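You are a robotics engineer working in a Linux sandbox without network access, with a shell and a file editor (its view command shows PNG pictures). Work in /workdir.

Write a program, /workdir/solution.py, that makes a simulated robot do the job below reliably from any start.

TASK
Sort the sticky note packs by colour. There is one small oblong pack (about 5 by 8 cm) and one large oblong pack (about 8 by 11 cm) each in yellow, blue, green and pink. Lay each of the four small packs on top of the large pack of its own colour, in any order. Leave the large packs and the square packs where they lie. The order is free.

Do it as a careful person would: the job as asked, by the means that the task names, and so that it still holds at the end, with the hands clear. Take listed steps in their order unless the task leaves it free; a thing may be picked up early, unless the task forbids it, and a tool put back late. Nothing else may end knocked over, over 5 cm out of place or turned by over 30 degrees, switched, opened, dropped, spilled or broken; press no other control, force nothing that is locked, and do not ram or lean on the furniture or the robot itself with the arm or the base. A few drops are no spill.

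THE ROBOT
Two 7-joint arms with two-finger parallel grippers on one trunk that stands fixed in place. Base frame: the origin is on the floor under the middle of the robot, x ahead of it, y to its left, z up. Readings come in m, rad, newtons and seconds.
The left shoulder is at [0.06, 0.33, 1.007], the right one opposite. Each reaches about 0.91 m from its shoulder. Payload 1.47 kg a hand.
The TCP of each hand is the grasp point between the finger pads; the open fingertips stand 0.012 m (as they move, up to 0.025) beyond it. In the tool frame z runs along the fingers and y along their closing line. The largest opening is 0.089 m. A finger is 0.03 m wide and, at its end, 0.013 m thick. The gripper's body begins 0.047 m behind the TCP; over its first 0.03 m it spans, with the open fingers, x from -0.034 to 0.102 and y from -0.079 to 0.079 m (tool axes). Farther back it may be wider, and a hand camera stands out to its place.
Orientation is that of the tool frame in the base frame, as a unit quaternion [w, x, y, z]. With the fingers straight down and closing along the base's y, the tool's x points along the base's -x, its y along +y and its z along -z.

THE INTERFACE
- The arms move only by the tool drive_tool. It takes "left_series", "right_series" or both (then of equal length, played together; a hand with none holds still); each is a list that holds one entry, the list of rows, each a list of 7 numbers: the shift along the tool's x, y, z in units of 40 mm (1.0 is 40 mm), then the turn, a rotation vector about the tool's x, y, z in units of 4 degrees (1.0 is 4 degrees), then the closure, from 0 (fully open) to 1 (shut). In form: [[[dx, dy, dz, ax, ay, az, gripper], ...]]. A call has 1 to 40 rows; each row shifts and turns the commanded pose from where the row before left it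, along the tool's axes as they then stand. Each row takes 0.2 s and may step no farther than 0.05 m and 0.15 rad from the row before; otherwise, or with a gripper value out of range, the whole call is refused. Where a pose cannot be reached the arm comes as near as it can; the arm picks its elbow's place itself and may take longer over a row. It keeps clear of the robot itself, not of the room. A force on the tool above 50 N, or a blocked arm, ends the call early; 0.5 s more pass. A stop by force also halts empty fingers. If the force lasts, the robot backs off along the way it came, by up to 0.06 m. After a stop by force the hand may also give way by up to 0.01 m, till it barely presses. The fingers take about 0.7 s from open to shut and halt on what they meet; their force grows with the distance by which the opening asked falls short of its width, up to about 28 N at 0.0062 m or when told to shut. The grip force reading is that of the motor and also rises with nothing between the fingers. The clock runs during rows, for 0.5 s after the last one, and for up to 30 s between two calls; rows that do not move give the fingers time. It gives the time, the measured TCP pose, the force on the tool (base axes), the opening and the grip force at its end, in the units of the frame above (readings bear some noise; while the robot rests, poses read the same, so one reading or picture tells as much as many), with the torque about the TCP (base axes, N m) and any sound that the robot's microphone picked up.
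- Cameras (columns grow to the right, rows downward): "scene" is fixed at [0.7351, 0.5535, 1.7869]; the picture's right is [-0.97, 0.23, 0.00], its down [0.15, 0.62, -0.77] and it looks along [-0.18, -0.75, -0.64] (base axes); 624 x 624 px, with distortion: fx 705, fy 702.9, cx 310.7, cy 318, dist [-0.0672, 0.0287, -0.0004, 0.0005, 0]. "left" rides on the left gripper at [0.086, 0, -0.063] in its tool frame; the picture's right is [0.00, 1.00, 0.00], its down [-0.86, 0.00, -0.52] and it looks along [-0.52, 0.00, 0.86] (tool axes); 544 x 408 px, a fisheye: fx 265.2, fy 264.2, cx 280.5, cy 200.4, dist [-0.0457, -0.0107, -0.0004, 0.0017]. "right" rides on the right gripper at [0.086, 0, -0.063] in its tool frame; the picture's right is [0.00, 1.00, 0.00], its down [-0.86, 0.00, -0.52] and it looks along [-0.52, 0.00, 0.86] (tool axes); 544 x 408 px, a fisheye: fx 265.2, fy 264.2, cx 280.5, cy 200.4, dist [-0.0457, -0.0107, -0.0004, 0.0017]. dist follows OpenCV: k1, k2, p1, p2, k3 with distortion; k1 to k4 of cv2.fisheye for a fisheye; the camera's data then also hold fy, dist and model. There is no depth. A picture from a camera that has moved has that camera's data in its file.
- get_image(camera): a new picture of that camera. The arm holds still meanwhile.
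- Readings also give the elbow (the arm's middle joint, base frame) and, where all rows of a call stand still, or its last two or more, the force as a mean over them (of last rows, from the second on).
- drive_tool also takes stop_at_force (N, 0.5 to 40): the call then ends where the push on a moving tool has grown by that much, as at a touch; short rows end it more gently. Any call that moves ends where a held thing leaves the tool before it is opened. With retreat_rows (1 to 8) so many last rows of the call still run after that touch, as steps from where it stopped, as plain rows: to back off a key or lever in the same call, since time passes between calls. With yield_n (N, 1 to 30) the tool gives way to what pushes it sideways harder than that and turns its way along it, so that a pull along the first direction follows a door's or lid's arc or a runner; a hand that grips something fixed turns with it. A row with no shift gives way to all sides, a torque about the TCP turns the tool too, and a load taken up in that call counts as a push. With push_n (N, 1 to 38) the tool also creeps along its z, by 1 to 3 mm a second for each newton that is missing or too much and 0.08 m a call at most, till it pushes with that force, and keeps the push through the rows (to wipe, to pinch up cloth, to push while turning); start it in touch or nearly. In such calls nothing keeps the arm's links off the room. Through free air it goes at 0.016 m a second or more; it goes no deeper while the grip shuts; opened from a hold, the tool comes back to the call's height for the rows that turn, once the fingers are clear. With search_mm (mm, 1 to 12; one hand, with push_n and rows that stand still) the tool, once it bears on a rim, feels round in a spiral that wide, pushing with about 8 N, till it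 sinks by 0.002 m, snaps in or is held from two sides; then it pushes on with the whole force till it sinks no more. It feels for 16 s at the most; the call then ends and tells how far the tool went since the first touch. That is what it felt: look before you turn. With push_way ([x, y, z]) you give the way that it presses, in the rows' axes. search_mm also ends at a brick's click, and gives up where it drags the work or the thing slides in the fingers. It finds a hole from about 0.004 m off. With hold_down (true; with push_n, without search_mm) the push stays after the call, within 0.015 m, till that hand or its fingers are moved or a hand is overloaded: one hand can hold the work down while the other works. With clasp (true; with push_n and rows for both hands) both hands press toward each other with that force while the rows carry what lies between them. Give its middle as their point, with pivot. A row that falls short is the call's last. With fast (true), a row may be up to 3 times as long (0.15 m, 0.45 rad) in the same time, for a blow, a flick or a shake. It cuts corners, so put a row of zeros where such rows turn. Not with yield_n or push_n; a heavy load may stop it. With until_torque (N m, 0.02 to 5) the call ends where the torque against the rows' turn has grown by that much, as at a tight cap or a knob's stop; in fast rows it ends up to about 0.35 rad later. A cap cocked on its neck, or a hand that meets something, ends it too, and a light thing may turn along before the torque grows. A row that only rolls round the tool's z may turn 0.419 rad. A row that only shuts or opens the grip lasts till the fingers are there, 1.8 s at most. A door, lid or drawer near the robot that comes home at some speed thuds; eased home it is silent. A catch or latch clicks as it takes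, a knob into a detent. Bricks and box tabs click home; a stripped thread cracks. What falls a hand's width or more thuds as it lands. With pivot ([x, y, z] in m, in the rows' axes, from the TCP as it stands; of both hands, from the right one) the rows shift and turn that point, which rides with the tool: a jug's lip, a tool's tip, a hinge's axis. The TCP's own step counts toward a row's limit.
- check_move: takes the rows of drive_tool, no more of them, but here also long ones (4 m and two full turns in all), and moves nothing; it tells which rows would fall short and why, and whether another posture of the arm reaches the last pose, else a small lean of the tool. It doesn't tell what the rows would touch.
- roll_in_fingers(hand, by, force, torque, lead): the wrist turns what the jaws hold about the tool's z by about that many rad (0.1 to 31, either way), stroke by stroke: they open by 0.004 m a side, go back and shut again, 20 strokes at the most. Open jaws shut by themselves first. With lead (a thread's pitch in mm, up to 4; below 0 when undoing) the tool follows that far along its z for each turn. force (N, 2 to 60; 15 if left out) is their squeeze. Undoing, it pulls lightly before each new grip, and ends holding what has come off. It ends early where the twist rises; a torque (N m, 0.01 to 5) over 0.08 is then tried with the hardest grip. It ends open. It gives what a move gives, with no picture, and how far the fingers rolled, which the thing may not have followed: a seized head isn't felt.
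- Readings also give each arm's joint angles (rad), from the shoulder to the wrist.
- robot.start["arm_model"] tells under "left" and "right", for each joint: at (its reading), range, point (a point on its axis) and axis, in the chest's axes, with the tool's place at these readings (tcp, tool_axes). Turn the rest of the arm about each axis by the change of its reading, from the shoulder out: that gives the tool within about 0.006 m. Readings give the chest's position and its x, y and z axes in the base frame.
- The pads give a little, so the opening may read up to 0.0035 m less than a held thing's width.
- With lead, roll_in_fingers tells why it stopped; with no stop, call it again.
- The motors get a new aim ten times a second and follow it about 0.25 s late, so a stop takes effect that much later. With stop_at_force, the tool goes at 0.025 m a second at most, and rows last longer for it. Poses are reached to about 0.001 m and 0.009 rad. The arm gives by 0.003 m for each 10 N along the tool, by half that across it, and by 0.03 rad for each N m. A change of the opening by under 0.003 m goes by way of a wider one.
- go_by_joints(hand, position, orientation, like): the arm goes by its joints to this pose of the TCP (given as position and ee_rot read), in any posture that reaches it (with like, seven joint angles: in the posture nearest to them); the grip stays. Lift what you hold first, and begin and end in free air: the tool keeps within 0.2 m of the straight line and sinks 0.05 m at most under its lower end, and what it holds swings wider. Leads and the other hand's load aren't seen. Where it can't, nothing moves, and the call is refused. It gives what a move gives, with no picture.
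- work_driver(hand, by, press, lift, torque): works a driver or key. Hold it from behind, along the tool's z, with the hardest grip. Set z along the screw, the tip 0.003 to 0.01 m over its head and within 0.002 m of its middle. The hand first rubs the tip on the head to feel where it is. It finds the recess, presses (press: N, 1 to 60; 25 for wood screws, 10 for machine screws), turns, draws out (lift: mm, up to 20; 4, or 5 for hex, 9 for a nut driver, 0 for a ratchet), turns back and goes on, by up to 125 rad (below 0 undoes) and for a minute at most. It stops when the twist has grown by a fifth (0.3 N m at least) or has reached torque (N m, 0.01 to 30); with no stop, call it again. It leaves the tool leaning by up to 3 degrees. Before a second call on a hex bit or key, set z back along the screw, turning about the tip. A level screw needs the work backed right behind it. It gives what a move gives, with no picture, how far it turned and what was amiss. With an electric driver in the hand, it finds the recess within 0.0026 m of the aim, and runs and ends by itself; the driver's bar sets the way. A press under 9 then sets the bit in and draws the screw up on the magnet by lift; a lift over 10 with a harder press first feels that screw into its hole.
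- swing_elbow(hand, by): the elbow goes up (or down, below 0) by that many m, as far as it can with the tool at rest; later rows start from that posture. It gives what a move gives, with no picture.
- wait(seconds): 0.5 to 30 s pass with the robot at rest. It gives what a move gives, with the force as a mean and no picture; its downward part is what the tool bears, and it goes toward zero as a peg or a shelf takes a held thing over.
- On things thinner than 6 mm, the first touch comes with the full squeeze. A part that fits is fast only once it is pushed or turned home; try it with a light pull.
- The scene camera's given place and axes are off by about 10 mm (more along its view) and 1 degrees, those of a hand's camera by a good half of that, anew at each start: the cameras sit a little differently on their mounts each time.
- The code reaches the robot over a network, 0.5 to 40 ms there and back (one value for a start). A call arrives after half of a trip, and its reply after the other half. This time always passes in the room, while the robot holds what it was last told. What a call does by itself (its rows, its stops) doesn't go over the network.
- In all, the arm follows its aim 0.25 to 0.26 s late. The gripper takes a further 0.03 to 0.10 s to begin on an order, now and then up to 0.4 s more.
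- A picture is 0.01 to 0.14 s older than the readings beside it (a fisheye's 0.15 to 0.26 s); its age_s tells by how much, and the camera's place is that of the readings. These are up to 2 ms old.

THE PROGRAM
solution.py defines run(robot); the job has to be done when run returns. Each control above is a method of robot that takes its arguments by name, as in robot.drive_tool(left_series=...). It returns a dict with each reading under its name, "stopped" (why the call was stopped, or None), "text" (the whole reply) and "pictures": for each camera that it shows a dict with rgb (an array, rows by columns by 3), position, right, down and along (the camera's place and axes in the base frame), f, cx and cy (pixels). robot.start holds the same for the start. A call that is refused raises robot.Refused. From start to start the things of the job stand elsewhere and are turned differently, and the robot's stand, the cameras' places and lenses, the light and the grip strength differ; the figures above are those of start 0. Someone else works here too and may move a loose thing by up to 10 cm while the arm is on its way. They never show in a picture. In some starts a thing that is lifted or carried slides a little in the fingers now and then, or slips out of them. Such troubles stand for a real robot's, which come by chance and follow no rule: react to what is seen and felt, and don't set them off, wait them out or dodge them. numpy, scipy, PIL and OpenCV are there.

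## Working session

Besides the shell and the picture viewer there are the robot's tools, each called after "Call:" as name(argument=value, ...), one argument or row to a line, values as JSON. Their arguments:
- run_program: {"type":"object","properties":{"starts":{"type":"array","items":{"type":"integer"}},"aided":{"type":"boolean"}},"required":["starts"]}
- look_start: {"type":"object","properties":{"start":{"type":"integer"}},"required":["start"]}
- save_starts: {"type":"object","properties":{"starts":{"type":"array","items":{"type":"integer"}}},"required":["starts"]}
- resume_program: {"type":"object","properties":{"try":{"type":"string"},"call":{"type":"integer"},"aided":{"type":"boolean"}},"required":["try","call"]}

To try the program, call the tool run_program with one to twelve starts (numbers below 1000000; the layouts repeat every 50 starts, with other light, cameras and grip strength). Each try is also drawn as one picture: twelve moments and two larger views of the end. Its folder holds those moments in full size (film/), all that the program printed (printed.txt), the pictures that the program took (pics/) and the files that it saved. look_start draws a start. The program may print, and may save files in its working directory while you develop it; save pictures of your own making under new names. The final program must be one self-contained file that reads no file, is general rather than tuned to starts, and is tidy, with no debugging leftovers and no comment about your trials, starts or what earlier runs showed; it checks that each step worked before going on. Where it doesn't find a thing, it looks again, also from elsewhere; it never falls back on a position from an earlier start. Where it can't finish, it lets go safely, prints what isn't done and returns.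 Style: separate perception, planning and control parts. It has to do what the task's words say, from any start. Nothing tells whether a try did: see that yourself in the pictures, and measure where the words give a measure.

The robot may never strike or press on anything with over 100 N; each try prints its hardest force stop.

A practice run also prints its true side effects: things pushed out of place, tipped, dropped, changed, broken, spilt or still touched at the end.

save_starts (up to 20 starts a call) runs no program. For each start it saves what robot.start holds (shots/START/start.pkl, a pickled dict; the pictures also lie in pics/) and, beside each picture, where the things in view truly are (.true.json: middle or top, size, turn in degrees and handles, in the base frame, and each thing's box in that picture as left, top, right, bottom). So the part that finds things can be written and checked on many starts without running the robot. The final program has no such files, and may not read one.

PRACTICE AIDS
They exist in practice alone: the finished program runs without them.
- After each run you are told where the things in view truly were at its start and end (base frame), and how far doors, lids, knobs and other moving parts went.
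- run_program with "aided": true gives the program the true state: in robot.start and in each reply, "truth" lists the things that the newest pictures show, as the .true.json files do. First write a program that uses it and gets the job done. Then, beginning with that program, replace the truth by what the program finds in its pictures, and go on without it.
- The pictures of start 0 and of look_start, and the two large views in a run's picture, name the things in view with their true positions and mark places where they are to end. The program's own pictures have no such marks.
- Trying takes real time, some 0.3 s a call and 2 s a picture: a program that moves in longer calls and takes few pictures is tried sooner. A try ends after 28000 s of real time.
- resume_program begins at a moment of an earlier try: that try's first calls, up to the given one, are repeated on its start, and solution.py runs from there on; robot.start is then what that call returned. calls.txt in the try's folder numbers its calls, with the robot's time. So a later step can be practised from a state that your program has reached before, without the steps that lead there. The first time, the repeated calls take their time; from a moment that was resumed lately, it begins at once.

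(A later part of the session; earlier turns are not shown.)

Call:
run_program(
  starts=[30,31,32,33,34,35,36,37,38,39,40,41],
)

```text
start 30: the program ran to its end; ended at 269 s after 202 calls; force stops 0; side effects: none; picture: runs/035_start30/film.png
truly, at the start (base frame, m): small sticky note pack middle [0.745, -0.176, 0.925], turned -67.0 degrees; large sticky note pack middle [0.755, -0.472, 0.925], turned -36.0 degrees; small sticky note pack middle [0.859, -0.412, 0.933], turned -63.0 degrees; large sticky note pack middle [0.679, -0.577, 0.925], turned -130.0 degrees; small sticky note pack middle [0.937, -0.287, 0.925], turned 153.0 degrees; large sticky note pack middle [0.569, -0.646, 0.925], turned -39.0 degrees; small sticky note pack middle [0.67, 0.033, 0.925], turned 55.0 degrees; large sticky note pack middle [0.496, -0.752, 0.925], turned -139.0 degrees; square sticky note pack middle [0.47, -0.541, 0.925], turned -139.0 degrees; square sticky note pack middle [0.602, -0.506, 0.925], turned -126.0 degrees; square sticky note pack middle [0.427, -0.683, 0.925], turned -138.0 degrees
truly, at the end (base frame, m): small sticky note pack middle [0.759, -0.472, 0.935], turned -21.0 degrees; large sticky note pack middle [0.755, -0.472, 0.925], turned -36.0 degrees; small sticky note pack middle [0.682, -0.574, 0.935], turned -43.0 degrees; large sticky note pack middle [0.679, -0.577, 0.925], turned -130.0 degrees; small sticky note pack middle [0.57, -0.648, 0.935], turned 120.0 degrees; large sticky note pack middle [0.569, -0.646, 0.925], turned -39.0 degrees; small sticky note pack middle [0.492, -0.755, 0.935], turned -49.0 degrees; large sticky note pack middle [0.496, -0.751, 0.925], turned -139.0 degrees; square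 sticky note pack middle [0.47, -0.541, 0.925], turned -139.0 degrees; square sticky note pack middle [0.427, -0.683, 0.925], turned -138.0 degrees; square sticky note pack middle [0.602, -0.506, 0.925], turned -126.0 degrees; face mask pouch middle [0.246, -0.795, 1.003], turned -139.0 degrees; face mask pouch middle [0.294, -0.819, 0.998], turned -137.0 degrees; face mask pouch middle [0.317, -0.851, 0.996], turned -138.0 degrees
Done: each small pack lies on the large pack of its colour.

start 31: the program ran to its end; ended at 282 s after 214 calls; force stops 0; side effects: none; picture: runs/035_start31/film.png
truly, at the start (base frame, m): small sticky note pack middle [0.649, -0.26, 0.925], turned 163.0 degrees; large sticky note pack middle [0.685, -0.532, 0.925], turned -22.0 degrees; small sticky note pack middle [0.789, -0.483, 0.933], turned -63.0 degrees; large sticky note pack middle [0.609, -0.648, 0.925], turned -130.0 degrees; small sticky note pack middle [0.888, -0.367, 0.925], turned -78.0 degrees; large sticky note pack middle [0.512, -0.741, 0.925], turned -138.0 degrees; small sticky note pack middle [0.587, -0.042, 0.925], turned 80.0 degrees; large sticky note pack middle [0.425, -0.822, 0.925], turned -139.0 degrees; square sticky note pack middle [0.399, -0.612, 0.925], turned -139.0 degrees; square sticky note pack middle [0.531, -0.577, 0.925], turned -126.0 degrees; bottle cap middle [0.448, -0.535, 0.826], turned -134.0 degrees; bottle cap middle [0.403, -0.58, 0.826], turned -139.0 degrees; bottle cap middle [0.493, -0.49, 0.826], turned -136.0 degrees; bottle cap middle [0.358, -0.625, 0.826], turned -130.0 degrees; bottle cap middle [0.537, -0.445, 0.826], turned -132.0 degrees; square sticky note pack middle [0.356,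 -0.754, 0.925], turned -138.0 degrees
truly, at the end (base frame, m): small sticky note pack middle [0.683, -0.532, 0.935], turned 179.0 degrees; large sticky note pack middle [0.685, -0.532, 0.925], turned -22.0 degrees; small sticky note pack middle [0.611, -0.647, 0.935], turned -41.0 degrees; large sticky note pack middle [0.609, -0.648, 0.925], turned -130.0 degrees; small sticky note pack middle [0.51, -0.735, 0.935], turned -48.0 degrees; large sticky note pack middle [0.512, -0.74, 0.925], turned -138.0 degrees; small sticky note pack middle [0.422, -0.826, 0.935], turned -59.0 degrees; large sticky note pack middle [0.425, -0.822, 0.925], turned -139.0 degrees; square sticky note pack middle [0.399, -0.612, 0.925], turned -139.0 degrees; square sticky note pack middle [0.531, -0.577, 0.925], turned -126.0 degrees; bottle cap middle [0.448, -0.535, 0.826], turned -134.0 degrees; square sticky note pack middle [0.356, -0.754, 0.925], turned -138.0 degrees; bottle cap middle [0.403, -0.58, 0.826], turned -139.0 degrees; bottle cap middle [0.493, -0.49, 0.826], turned -136.0 degrees; bottle cap middle [0.358, -0.625, 0.826], turned -130.0 degrees; bottle cap middle [0.537, -0.445, 0.826], turned -132.0 degrees
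green: a pack was not seen where it was expected
Done: each small pack lies on the large pack of its colour.

start 32: the program ran to its end; ended at 233 s after 166 calls; force stops 0; side effects: none; picture: runs/035_start32/film.png
truly, at the start (base frame, m): small sticky note pack middle [0.568, -0.175, 0.925], turned -16.0 degrees; large sticky note pack middle [0.693, -0.561, 0.925], turned -129.0 degrees; small sticky note pack middle [0.789, -0.483, 0.933], turned -63.0 degrees; large sticky note pack middle [0.609, -0.648, 0.925], turned -130.0 degrees; small sticky note pack middle [0.898, -0.364, 0.925], turned -161.0 degrees; large sticky note pack middle [0.512, -0.741, 0.925], turned -138.0 degrees; small sticky note pack middle [0.62, 0.039, 0.925], turned -19.0 degrees; large sticky note pack middle [0.425, -0.822, 0.925], turned -139.0 degrees; square sticky note pack middle [0.399, -0.612, 0.925], turned -139.0 degrees; square sticky note pack middle [0.531, -0.577, 0.925], turned -126.0 degrees; bottle cap middle [0.448, -0.535, 0.826], turned -134.0 degrees; bottle cap middle [0.403, -0.58, 0.826], turned -139.0 degrees; bottle cap middle [0.493, -0.49, 0.826], turned -136.0 degrees; bottle cap middle [0.358, -0.625, 0.826], turned -130.0 degrees; square sticky note pack middle [0.356, -0.754, 0.925], turned -138.0 degrees; bottle cap middle [0.537, -0.445, 0.826], turned -132.0 degrees
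truly, at the end (base frame, m): small sticky note pack middle [0.696, -0.563, 0.935], turned -39.0 degrees; large sticky note pack middle [0.693, -0.561, 0.925], turned -129.0 degrees; small sticky note pack middle [0.61, -0.645, 0.935], turned -40.0 degrees; large sticky note pack middle [0.609, -0.648, 0.925], turned -130.0 degrees; small sticky note pack middle [0.515, -0.742, 0.935], turned 135.0 degrees; large sticky note pack middle [0.512, -0.741, 0.925], turned -138.0 degrees; small sticky note pack middle [0.422, -0.825, 0.935], turned -59.0 degrees; large sticky note pack middle [0.427, -0.824, 0.925], turned -139.0 degrees; square sticky note pack middle [0.399, -0.612, 0.925], turned -139.0 degrees; square sticky note pack middle [0.531, -0.577, 0.925], turned -126.0 degrees; bottle cap middle [0.448, -0.535, 0.826], turned -134.0 degrees; square sticky note pack middle [0.356, -0.754, 0.925], turned -138.0 degrees; bottle cap middle [0.403, -0.58, 0.826], turned -139.0 degrees; bottle cap middle [0.493, -0.49, 0.826], turned -136.0 degrees; bottle cap middle [0.358, -0.625, 0.826], turned -130.0 degrees; bottle cap middle [0.537, -0.445, 0.826], turned -132.0 degrees
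Done: each small pack lies on the large pack of its colour.

start 33: the program ran to its end; ended at 264 s after 205 calls; force stops 0; side effects: none; picture: runs/035_start33/film.png
truly, at the start (base frame, m): small sticky note pack middle [0.362, 0.583, 0.925], turned -111.0 degrees; large sticky note pack middle [0.637, 0.393, 0.925], turned -84.0 degrees; small sticky note pack middle [0.649, 0.516, 0.933], turned -18.0 degrees; large sticky note pack middle [0.638, 0.272, 0.925], turned -86.0 degrees; small sticky note pack middle [0.643, 0.617, 0.925], turned -4.0 degrees; large sticky note pack middle [0.636, 0.138, 0.925], turned -93.0 degrees; small sticky note pack middle [0.187, 0.636, 0.925], turned -108.0 degrees; large sticky note pack middle [0.632, 0.019, 0.925], turned -94.0 degrees; square sticky note pack middle [0.533, 0.267, 0.925], turned -81.0 degrees; face mask pouch middle [0.486, -0.188, 1.003], turned -94.0 degrees; square sticky note pack middle [0.591, 0.55, 0.925], turned -105.0 degrees; face mask pouch middle [0.537, -0.171, 0.998], turned -92.0 degrees; square sticky note pack middle [0.465, 0.149, 0.925], turned -94.0 degrees; square sticky note pack middle [0.535, 0.019, 0.925], turned -93.0 degrees; square sticky note pack middle [0.338, 0.709, 0.925], turned -73.0 degrees; face mask pouch middle [0.576, -0.178, 0.996], turned -93.0 degrees
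truly, at the end (base frame, m): small sticky note pack middle [0.633, 0.394, 0.935], turned -174.0 degrees; large sticky note pack middle [0.637, 0.393, 0.925], turned -84.0 degrees; small sticky note pack middle [0.637, 0.275, 0.935], turned -56.0 degrees; large sticky note pack middle [0.638, 0.272, 0.925], turned -86.0 degrees; small sticky note pack middle [0.633, 0.141, 0.935], turned -5.0 degrees; large sticky note pack middle [0.636, 0.138, 0.925], turned -93.0 degrees; small sticky note pack middle [0.633, 0.02, 0.935], turned 166.0 degrees; large sticky note pack middle [0.632, 0.019, 0.925], turned -94.0 degrees; arm sleeve pack middle [0.486, -0.482, 1.035], turned -93.0 degrees; arm sleeve pack middle [0.51, -0.426, 1.016], turned -92.0 degrees; arm sleeve pack middle [0.533, -0.436, 0.998], turned -96.0 degrees; arm sleeve pack middle [0.566, -0.621, 1.045], turned -85.0 degrees; arm sleeve pack middle [0.566, -0.601, 1.024], turned -91.0 degrees; arm sleeve pack middle [0.562, -0.592, 1.002], turned -88.0 degrees; face mask pouch middle [0.492, -0.296, 1.001], turned -98.0 degrees; face mask pouch middle [0.588, -0.393, 0.985], turned -90.0 degrees
pink: the pack slipped out of the fingers
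Done: each small pack lies on the large pack of its colour.

start 34: the program ran to its end; ended at 252 s after 190 calls; force stops 0; side effects: none; picture: runs/035_start34/film.png
truly, at the start (base frame, m): small sticky note pack middle [0.592, -0.273, 0.925], turned -58.0 degrees; large sticky note pack middle [0.693, -0.632, 0.925], turned -129.0 degrees; small sticky note pack middle [0.789, -0.554, 0.933], turned -63.0 degrees; large sticky note pack middle [0.609, -0.718, 0.925], turned -130.0 degrees; small sticky note pack middle [0.875, -0.431, 0.925], turned 166.0 degrees; large sticky note pack middle [0.512, -0.812, 0.925], turned -138.0 degrees; small sticky note pack middle [0.618, -0.052, 0.925], turned 137.0 degrees; large sticky note pack middle [0.425, -0.893, 0.925], turned -139.0 degrees; square sticky note pack middle [0.399, -0.683, 0.925], turned -139.0 degrees; square sticky note pack middle [0.531, -0.648, 0.925], turned -126.0 degrees; bottle cap middle [0.448, -0.606, 0.826], turned -134.0 degrees; bottle cap middle [0.493, -0.561, 0.826], turned -136.0 degrees; bottle cap middle [0.403, -0.651, 0.826], turned -139.0 degrees; bottle cap middle [0.537, -0.516, 0.826], turned -132.0 degrees; square sticky note pack middle [0.705, -0.197, 0.925], turned -118.0 degrees; bottle cap middle [0.499, -0.629, 0.826], turned -135.0 degrees
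truly, at the end (base frame, m): small sticky note pack middle [0.696, -0.633, 0.935], turned -39.0 degrees; large sticky note pack middle [0.693, -0.632, 0.925], turned -129.0 degrees; small sticky note pack middle [0.61, -0.716, 0.935], turned -41.0 degrees; large sticky note pack middle [0.609, -0.718, 0.925], turned -130.0 degrees; small sticky note pack middle [0.514, -0.813, 0.935], turned 132.0 degrees; large sticky note pack middle [0.512, -0.812, 0.925], turned -138.0 degrees; small sticky note pack middle [0.426, -0.894, 0.935], turned 91.0 degrees; large sticky note pack middle [0.426, -0.893, 0.925], turned -139.0 degrees; square sticky note pack middle [0.399, -0.683, 0.925], turned -139.0 degrees; square sticky note pack middle [0.531, -0.648, 0.925], turned -126.0 degrees; bottle cap middle [0.493, -0.561, 0.826], turned -136.0 degrees; bottle cap middle [0.448, -0.606, 0.826], turned -134.0 degrees; bottle cap middle [0.537, -0.516, 0.826], turned -132.0 degrees; bottle cap middle [0.403, -0.651, 0.826], turned -139.0 degrees; bottle cap middle [0.499, -0.629, 0.826], turned -135.0 degrees
yellow: the pack slipped out of the fingers
Done: each small pack lies on the large pack of its colour.

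start 35: the program ran to its end; ended at 242 s after 173 calls; force stops 0; side effects: none; picture: runs/035_start35/film.png
truly, at the start (base frame, m): small sticky note pack middle [0.527, 0.595, 0.925], turned -94.0 degrees; large sticky note pack middle [0.737, 0.394, 0.925], turned -84.0 degrees; small sticky note pack middle [0.749, 0.516, 0.933], turned -18.0 degrees; large sticky note pack middle [0.738, 0.272, 0.925], turned -85.0 degrees; small sticky note pack middle [0.72, 0.653, 0.925], turned -18.0 degrees; large sticky note pack middle [0.736, 0.138, 0.925], turned -93.0 degrees; small sticky note pack middle [0.342, 0.695, 0.925], turned -85.0 degrees; large sticky note pack middle [0.732, 0.019, 0.925], turned -94.0 degrees; square sticky note pack middle [0.437, 0.709, 0.925], turned -73.0 degrees; square sticky note pack middle [0.419, 0.832, 0.925], turned -111.0 degrees; face mask pouch middle [0.586, -0.188, 1.003], turned -94.0 degrees; square sticky note pack middle [0.691, 0.55, 0.925], turned -105.0 degrees; square sticky note pack middle [0.565, 0.149, 0.925], turned -94.0 degrees; face mask pouch middle [0.637, -0.171, 0.998], turned -92.0 degrees; square sticky note pack middle [0.635, 0.019, 0.925], turned -93.0 degrees; square sticky note pack middle [0.633, 0.267, 0.925], turned -81.0 degrees
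truly, at the end (base frame, m): small sticky note pack middle [0.733, 0.394, 0.935], turned -174.0 degrees; large sticky note pack middle [0.737, 0.393, 0.925], turned -84.0 degrees; small sticky note pack middle [0.738, 0.276, 0.935], turned 5.0 degrees; large sticky note pack middle [0.738, 0.272, 0.925], turned -86.0 degrees; small sticky note pack middle [0.734, 0.14, 0.935], turned -3.0 degrees; large sticky note pack middle [0.737, 0.137, 0.925], turned -93.0 degrees; small sticky note pack middle [0.731, 0.019, 0.935], turned 166.0 degrees; large sticky note pack middle [0.733, 0.019, 0.925], turned -94.0 degrees; arm sleeve pack middle [0.586, -0.482, 1.035], turned -93.0 degrees; arm sleeve pack middle [0.61, -0.426, 1.016], turned -92.0 degrees; arm sleeve pack middle [0.633, -0.436, 0.998], turned -96.0 degrees; face mask pouch middle [0.593, -0.296, 1.001], turned -98.0 degrees; arm sleeve pack middle [0.667, -0.621, 1.045], turned -85.0 degrees; arm sleeve pack middle [0.666, -0.601, 1.024], turned -91.0 degrees; arm sleeve pack middle [0.662, -0.592, 1.002], turned -88.0 degrees; square sticky note pack middle [0.437, 0.709, 0.925], turned -73.0 degrees
Done: each small pack lies on the large pack of its colour.

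start 36: the program ran to its end; ended at 247 s after 188 calls; force stops 0; side effects: none; picture: runs/035_start36/film.png
truly, at the start (base frame, m): small sticky note pack middle [0.289, 0.594, 0.925], turned 86.0 degrees; large sticky note pack middle [0.637, 0.393, 0.925], turned -84.0 degrees; small sticky note pack middle [0.649, 0.516, 0.933], turned -18.0 degrees; large sticky note pack middle [0.638, 0.272, 0.925], turned -86.0 degrees; small sticky note pack middle [0.635, 0.677, 0.925], turned -95.0 degrees; large sticky note pack middle [0.636, 0.138, 0.925], turned -93.0 degrees; small sticky note pack middle [0.222, 0.765, 0.925], turned -90.0 degrees; large sticky note pack middle [0.632, 0.019, 0.925], turned -94.0 degrees; face mask pouch middle [0.486, -0.188, 1.003], turned -94.0 degrees; square sticky note pack middle [0.535, 0.019, 0.925], turned -93.0 degrees; face mask pouch middle [0.537, -0.171, 0.998], turned -92.0 degrees; square sticky note pack middle [0.465, 0.149, 0.925], turned -94.0 degrees; face mask pouch middle [0.576, -0.178, 0.996], turned -93.0 degrees; bottle cap middle [0.445, 0.047, 0.826], turned -90.0 degrees; bottle cap middle [0.445, 0.111, 0.826], turned -85.0 degrees; face mask pouch middle [0.492, -0.296, 1.001], turned -98.0 degrees
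truly, at the end (base frame, m): small sticky note pack middle [0.64, 0.393, 0.935], turned 6.0 degrees; large sticky note pack middle [0.637, 0.394, 0.925], turned -84.0 degrees; small sticky note pack middle [0.638, 0.274, 0.935], turned -56.0 degrees; large sticky note pack middle [0.639, 0.272, 0.925], turned -86.0 degrees; small sticky note pack middle [0.64, 0.14, 0.935], turned -178.0 degrees; large sticky note pack middle [0.636, 0.138, 0.925], turned -93.0 degrees; small sticky note pack middle [0.634, 0.02, 0.935], turned 166.0 degrees; large sticky note pack middle [0.632, 0.019, 0.925], turned -94.0 degrees; arm sleeve pack middle [0.486, -0.482, 1.035], turned -93.0 degrees; arm sleeve pack middle [0.51, -0.426, 1.016], turned -92.0 degrees; arm sleeve pack middle [0.533, -0.436, 0.998], turned -96.0 degrees; arm sleeve pack middle [0.566, -0.621, 1.045], turned -85.0 degrees; arm sleeve pack middle [0.566, -0.601, 1.024], turned -91.0 degrees; arm sleeve pack middle [0.562, -0.592, 1.002], turned -88.0 degrees; face mask pouch middle [0.492, -0.296, 1.001], turned -98.0 degrees; face mask pouch middle [0.588, -0.393, 0.985], turned -90.0 degrees
yellow: the pack slipped out of the fingers
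Done: each small pack lies on the large pack of its colour.

start 37: the program ran to its end; ended at 352 s after 298 calls; force stops 0; side effects: none; picture: runs/035_start37/film.png
truly, at the start (base frame, m): small sticky note pack middle [0.274, 0.589, 0.925], turned 4.0 degrees; large sticky note pack middle [0.637, 0.393, 0.925], turned -84.0 degrees; small sticky note pack middle [0.649, 0.516, 0.933], turned -18.0 degrees; large sticky note pack middle [0.638, 0.272, 0.925], turned -86.0 degrees; small sticky note pack middle [0.643, 0.617, 0.925], turned -4.0 degrees; large sticky note pack middle [0.636, 0.138, 0.925], turned -93.0 degrees; small sticky note pack middle [0.144, 0.701, 0.925], turned 5.0 degrees; large sticky note pack middle [0.632, 0.019, 0.925], turned -94.0 degrees; face mask pouch middle [0.486, -0.188, 1.003], turned -94.0 degrees; square sticky note pack middle [0.535, 0.019, 0.925], turned -93.0 degrees; face mask pouch middle [0.537, -0.171, 0.998], turned -92.0 degrees; square sticky note pack middle [0.465, 0.149, 0.925], turned -94.0 degrees; face mask pouch middle [0.576, -0.178, 0.996], turned -93.0 degrees; bottle cap middle [0.445, -0.016, 0.826], turned -86.0 degrees; bottle cap middle [0.445, 0.047, 0.826], turned -90.0 degrees; bottle cap middle [0.445, 0.111, 0.826], turned -85.0 degrees
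truly, at the end (base frame, m): small sticky note pack middle [0.641, 0.394, 0.935], turned 6.0 degrees; large sticky note pack middle [0.637, 0.393, 0.925], turned -84.0 degrees; small sticky note pack middle [0.639, 0.275, 0.935], turned 4.0 degrees; large sticky note pack middle [0.638, 0.272, 0.925], turned -85.0 degrees; small sticky note pack middle [0.634, 0.139, 0.935], turned -3.0 degrees; large sticky note pack middle [0.636, 0.138, 0.925], turned -93.0 degrees; small sticky note pack middle [0.632, 0.014, 0.935], turned -14.0 degrees; large sticky note pack middle [0.632, 0.019, 0.925], turned -94.0 degrees; arm sleeve pack middle [0.486, -0.482, 1.035], turned -93.0 degrees; arm sleeve pack middle [0.51, -0.426, 1.016], turned -92.0 degrees; arm sleeve pack middle [0.533, -0.436, 0.998], turned -96.0 degrees; arm sleeve pack middle [0.566, -0.621, 1.045], turned -85.0 degrees; arm sleeve pack middle [0.566, -0.601, 1.024], turned -91.0 degrees; arm sleeve pack middle [0.562, -0.592, 1.002], turned -88.0 degrees; face mask pouch middle [0.492, -0.296, 1.001], turned -98.0 degrees; face mask pouch middle [0.588, -0.393, 0.985], turned -90.0 degrees
pink: the pack slipped out of the fingers
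green: the pack slipped out of the fingers
blue: the pack slipped out of the fingers
blue: the pack slipped out of the fingers
yellow: the pack slipped out of the fingers
Done: each small pack lies on the large pack of its colour.

start 38: the program ran to its end; ended at 264 s after 209 calls; force stops 0; side effects: none; picture: runs/035_start38/film.png
truly, at the start (base frame, m): small sticky note pack middle [0.393, 0.568, 0.925], turned -133.0 degrees; large sticky note pack middle [0.637, 0.393, 0.925], turned -84.0 degrees; small sticky note pack middle [0.649, 0.516, 0.933], turned -18.0 degrees; large sticky note pack middle [0.638, 0.272, 0.925], turned -86.0 degrees; small sticky note pack middle [0.643, 0.617, 0.925], turned -4.0 degrees; large sticky note pack middle [0.636, 0.138, 0.925], turned -93.0 degrees; small sticky note pack middle [0.169, 0.639, 0.925], turned 8.0 degrees; large sticky note pack middle [0.632, 0.019, 0.925], turned -94.0 degrees; face mask pouch middle [0.486, -0.188, 1.003], turned -94.0 degrees; square sticky note pack middle [0.465, 0.149, 0.925], turned -94.0 degrees; square sticky note pack middle [0.535, 0.019, 0.925], turned -93.0 degrees; face mask pouch middle [0.537, -0.171, 0.998], turned -92.0 degrees; square sticky note pack middle [0.533, 0.267, 0.925], turned -81.0 degrees; square sticky note pack middle [0.591, 0.55, 0.925], turned -105.0 degrees; face mask pouch middle [0.576, -0.178, 0.996], turned -93.0 degrees; square sticky note pack middle [0.338, 0.709, 0.925], turned -73.0 degrees
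truly, at the end (base frame, m): small sticky note pack middle [0.635, 0.394, 0.935], turned -174.0 degrees; large sticky note pack middle [0.637, 0.393, 0.925], turned -84.0 degrees; small sticky note pack middle [0.639, 0.275, 0.935], turned 4.0 degrees; large sticky note pack middle [0.638, 0.272, 0.925], turned -85.0 degrees; small sticky note pack middle [0.635, 0.138, 0.935], turned -11.0 degrees; large sticky note pack middle [0.636, 0.138, 0.925], turned -93.0 degrees; small sticky note pack middle [0.633, 0.013, 0.935], turned -4.0 degrees; large sticky note pack middle [0.632, 0.019, 0.925], turned -94.0 degrees; arm sleeve pack middle [0.486, -0.482, 1.035], turned -93.0 degrees; arm sleeve pack middle [0.51, -0.426, 1.016], turned -92.0 degrees; arm sleeve pack middle [0.533, -0.436, 0.998], turned -96.0 degrees; arm sleeve pack middle [0.566, -0.621, 1.045], turned -85.0 degrees; arm sleeve pack middle [0.566, -0.601, 1.024], turned -91.0 degrees; arm sleeve pack middle [0.562, -0.592, 1.002], turned -88.0 degrees; face mask pouch middle [0.492, -0.296, 1.001], turned -98.0 degrees; face mask pouch middle [0.588, -0.393, 0.985], turned -90.0 degrees
blue: the pack slipped out of the fingers
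Done: each small pack lies on the large pack of its colour.

start 39: the program ran to its end; ended at 244 s after 186 calls; force stops 0; side effects: none; picture: runs/035_start39/film.png
truly, at the start (base frame, m): small sticky note pack middle [0.413, 0.588, 0.925], turned -103.0 degrees; large sticky note pack middle [0.687, 0.393, 0.925], turned -84.0 degrees; small sticky note pack middle [0.699, 0.516, 0.933], turned -18.0 degrees; large sticky note pack middle [0.688, 0.272, 0.925], turned -86.0 degrees; small sticky note pack middle [0.693, 0.68, 0.925], turned -168.0 degrees; large sticky note pack middle [0.686, 0.138, 0.925], turned -93.0 degrees; small sticky note pack middle [0.255, 0.706, 0.925], turned 47.0 degrees; large sticky note pack middle [0.682, 0.019, 0.925], turned -94.0 degrees; square sticky note pack middle [0.515, 0.149, 0.925], turned -94.0 degrees; square sticky note pack middle [0.585, 0.019, 0.925], turned -93.0 degrees; face mask pouch middle [0.536, -0.188, 1.003], turned -94.0 degrees; face mask pouch middle [0.587, -0.171, 0.998], turned -92.0 degrees; face mask pouch middle [0.626, -0.178, 0.996], turned -93.0 degrees; square sticky note pack middle [0.583, 0.267, 0.925], turned -81.0 degrees; square sticky note pack middle [0.388, 0.709, 0.925], turned -73.0 degrees; face mask pouch middle [0.542, -0.296, 1.001], turned -98.0 degrees
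truly, at the end (base frame, m): small sticky note pack middle [0.684, 0.393, 0.935], turned -174.0 degrees; large sticky note pack middle [0.687, 0.393, 0.925], turned -84.0 degrees; small sticky note pack middle [0.688, 0.275, 0.935], turned 5.0 degrees; large sticky note pack middle [0.688, 0.272, 0.925], turned -86.0 degrees; small sticky note pack middle [0.69, 0.139, 0.935], turned 177.0 degrees; large sticky note pack middle [0.686, 0.138, 0.925], turned -93.0 degrees; small sticky note pack middle [0.682, 0.013, 0.935], turned -14.0 degrees; large sticky note pack middle [0.682, 0.019, 0.925], turned -94.0 degrees; arm sleeve pack middle [0.536, -0.482, 1.035], turned -93.0 degrees; arm sleeve pack middle [0.56, -0.426, 1.016], turned -92.0 degrees; arm sleeve pack middle [0.583, -0.436, 0.998], turned -96.0 degrees; arm sleeve pack middle [0.616, -0.621, 1.045], turned -85.0 degrees; arm sleeve pack middle [0.616, -0.601, 1.024], turned -91.0 degrees; face mask pouch middle [0.542, -0.296, 1.001], turned -98.0 degrees; arm sleeve pack middle [0.612, -0.592, 1.002], turned -88.0 degrees; face mask pouch middle [0.638, -0.393, 0.985], turned -90.0 degrees
pink: the fingers did not close on the pack
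Done: each small pack lies on the large pack of its colour.

start 40: the program ran to its end; ended at 229 s after 172 calls; force stops 0; side effects: none; picture: runs/035_start40/film.png
truly, at the start (base frame, m): small sticky note pack middle [0.356, 0.596, 0.925], turned -120.0 degrees; large sticky note pack middle [0.737, 0.394, 0.925], turned -84.0 degrees; small sticky note pack middle [0.749, 0.516, 0.933], turned -18.0 degrees; large sticky note pack middle [0.738, 0.272, 0.925], turned -85.0 degrees; small sticky note pack middle [0.719, 0.671, 0.925], turned 139.0 degrees; large sticky note pack middle [0.736, 0.138, 0.925], turned -93.0 degrees; small sticky note pack middle [0.236, 0.731, 0.925], turned -9.0 degrees; large sticky note pack middle [0.732, 0.019, 0.925], turned -94.0 degrees; square sticky note pack middle [0.437, 0.709, 0.925], turned -73.0 degrees; face mask pouch middle [0.586, -0.188, 1.003], turned -94.0 degrees; square sticky note pack middle [0.419, 0.832, 0.925], turned -111.0 degrees; square sticky note pack middle [0.565, 0.149, 0.925], turned -94.0 degrees; square sticky note pack middle [0.691, 0.55, 0.925], turned -105.0 degrees; face mask pouch middle [0.637, -0.171, 0.998], turned -92.0 degrees; square sticky note pack middle [0.635, 0.019, 0.925], turned -93.0 degrees; square sticky note pack middle [0.633, 0.267, 0.925], turned -81.0 degrees
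truly, at the end (base frame, m): small sticky note pack middle [0.735, 0.393, 0.935], turned -174.0 degrees; large sticky note pack middle [0.737, 0.393, 0.925], turned -84.0 degrees; small sticky note pack middle [0.738, 0.275, 0.935], turned 4.0 degrees; large sticky note pack middle [0.738, 0.272, 0.925], turned -85.0 degrees; small sticky note pack middle [0.739, 0.141, 0.935], turned 176.0 degrees; large sticky note pack middle [0.736, 0.138, 0.925], turned -93.0 degrees; small sticky note pack middle [0.732, 0.015, 0.935], turned -14.0 degrees; large sticky note pack middle [0.732, 0.019, 0.925], turned -94.0 degrees; arm sleeve pack middle [0.586, -0.482, 1.035], turned -93.0 degrees; arm sleeve pack middle [0.61, -0.426, 1.016], turned -92.0 degrees; arm sleeve pack middle [0.633, -0.436, 0.998], turned -96.0 degrees; face mask pouch middle [0.593, -0.296, 1.001], turned -98.0 degrees; arm sleeve pack middle [0.667, -0.621, 1.045], turned -85.0 degrees; arm sleeve pack middle [0.666, -0.601, 1.024], turned -91.0 degrees; arm sleeve pack middle [0.662, -0.592, 1.002], turned -88.0 degrees; square sticky note pack middle [0.437, 0.709, 0.925], turned -73.0 degrees
Done: each small pack lies on the large pack of its colour.

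start 41: the program ran to its end; ended at 241 s after 178 calls; force stops 0; side effects: none; picture: runs/035_start41/film.png
truly, at the start (base frame, m): small sticky note pack middle [0.41, 0.592, 0.925], turned -104.0 degrees; large sticky note pack middle [0.737, 0.393, 0.925], turned -84.0 degrees; small sticky note pack middle [0.749, 0.516, 0.933], turned -18.0 degrees; large sticky note pack middle [0.738, 0.272, 0.925], turned -86.0 degrees; small sticky note pack middle [0.743, 0.617, 0.925], turned -4.0 degrees; large sticky note pack middle [0.736, 0.138, 0.925], turned -93.0 degrees; small sticky note pack middle [0.265, 0.764, 0.925], turned 59.0 degrees; large sticky note pack middle [0.732, 0.019, 0.925], turned -94.0 degrees; face mask pouch middle [0.586, -0.188, 1.003], turned -94.0 degrees; square sticky note pack middle [0.565, 0.149, 0.925], turned -94.0 degrees; face mask pouch middle [0.637, -0.171, 0.998], turned -92.0 degrees; square sticky note pack middle [0.635, 0.019, 0.925], turned -93.0 degrees; bottle cap middle [0.545, -0.016, 0.826], turned -86.0 degrees; bottle cap middle [0.545, 0.047, 0.826], turned -90.0 degrees; face mask pouch middle [0.676, -0.178, 0.996], turned -93.0 degrees; bottle cap middle [0.545, 0.111, 0.826], turned -85.0 degrees
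truly, at the end (base frame, m): small sticky note pack middle [0.735, 0.394, 0.935], turned -174.0 degrees; large sticky note pack middle [0.738, 0.393, 0.925], turned -84.0 degrees; small sticky note pack middle [0.738, 0.274, 0.935], turned 5.0 degrees; large sticky note pack middle [0.738, 0.272, 0.925], turned -86.0 degrees; small sticky note pack middle [0.735, 0.139, 0.935], turned -4.0 degrees; large sticky note pack middle [0.736, 0.138, 0.925], turned -93.0 degrees; small sticky note pack middle [0.732, 0.014, 0.935], turned -14.0 degrees; large sticky note pack middle [0.732, 0.019, 0.925], turned -94.0 degrees; arm sleeve pack middle [0.586, -0.482, 1.035], turned -93.0 degrees; arm sleeve pack middle [0.61, -0.426, 1.016], turned -92.0 degrees; arm sleeve pack middle [0.633, -0.436, 0.998], turned -96.0 degrees; arm sleeve pack middle [0.666, -0.621, 1.045], turned -85.0 degrees; face mask pouch middle [0.592, -0.296, 1.001], turned -98.0 degrees; arm sleeve pack middle [0.666, -0.601, 1.024], turned -91.0 degrees; arm sleeve pack middle [0.662, -0.592, 1.002], turned -88.0 degrees; square sticky note pack middle [0.438, 0.709, 0.925], turned -73.0 degrees
Done: each small pack lies on the large pack of its colour.
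```

```bash
cd /workdir; ls runs/035_start30 runs/035_start30/film | head -40; ls runs/035_start30/pics | tail -12; cat runs/035_start30/printed.txt
```

```text
runs/035_start30:
calls.txt
film
film.png
pics
printed.txt
solution.py

runs/035_start30/film:
00_0s.png
01_19s.png
02_31s.png
03_52s.png
04_90s.png
05_110s.png
06_124s.png
07_149s.png
08_176s.png
09_208s.png
10_230s.png
11_269s.png
203_right.json
203_right.png
212_right.json
212_right.png
216_right.json
216_right.png
221_right.json
221_right.png
225_right.json
225_right.png
229_right.json
229_right.png
Done: each small pack lies on the large pack of its colour.
```

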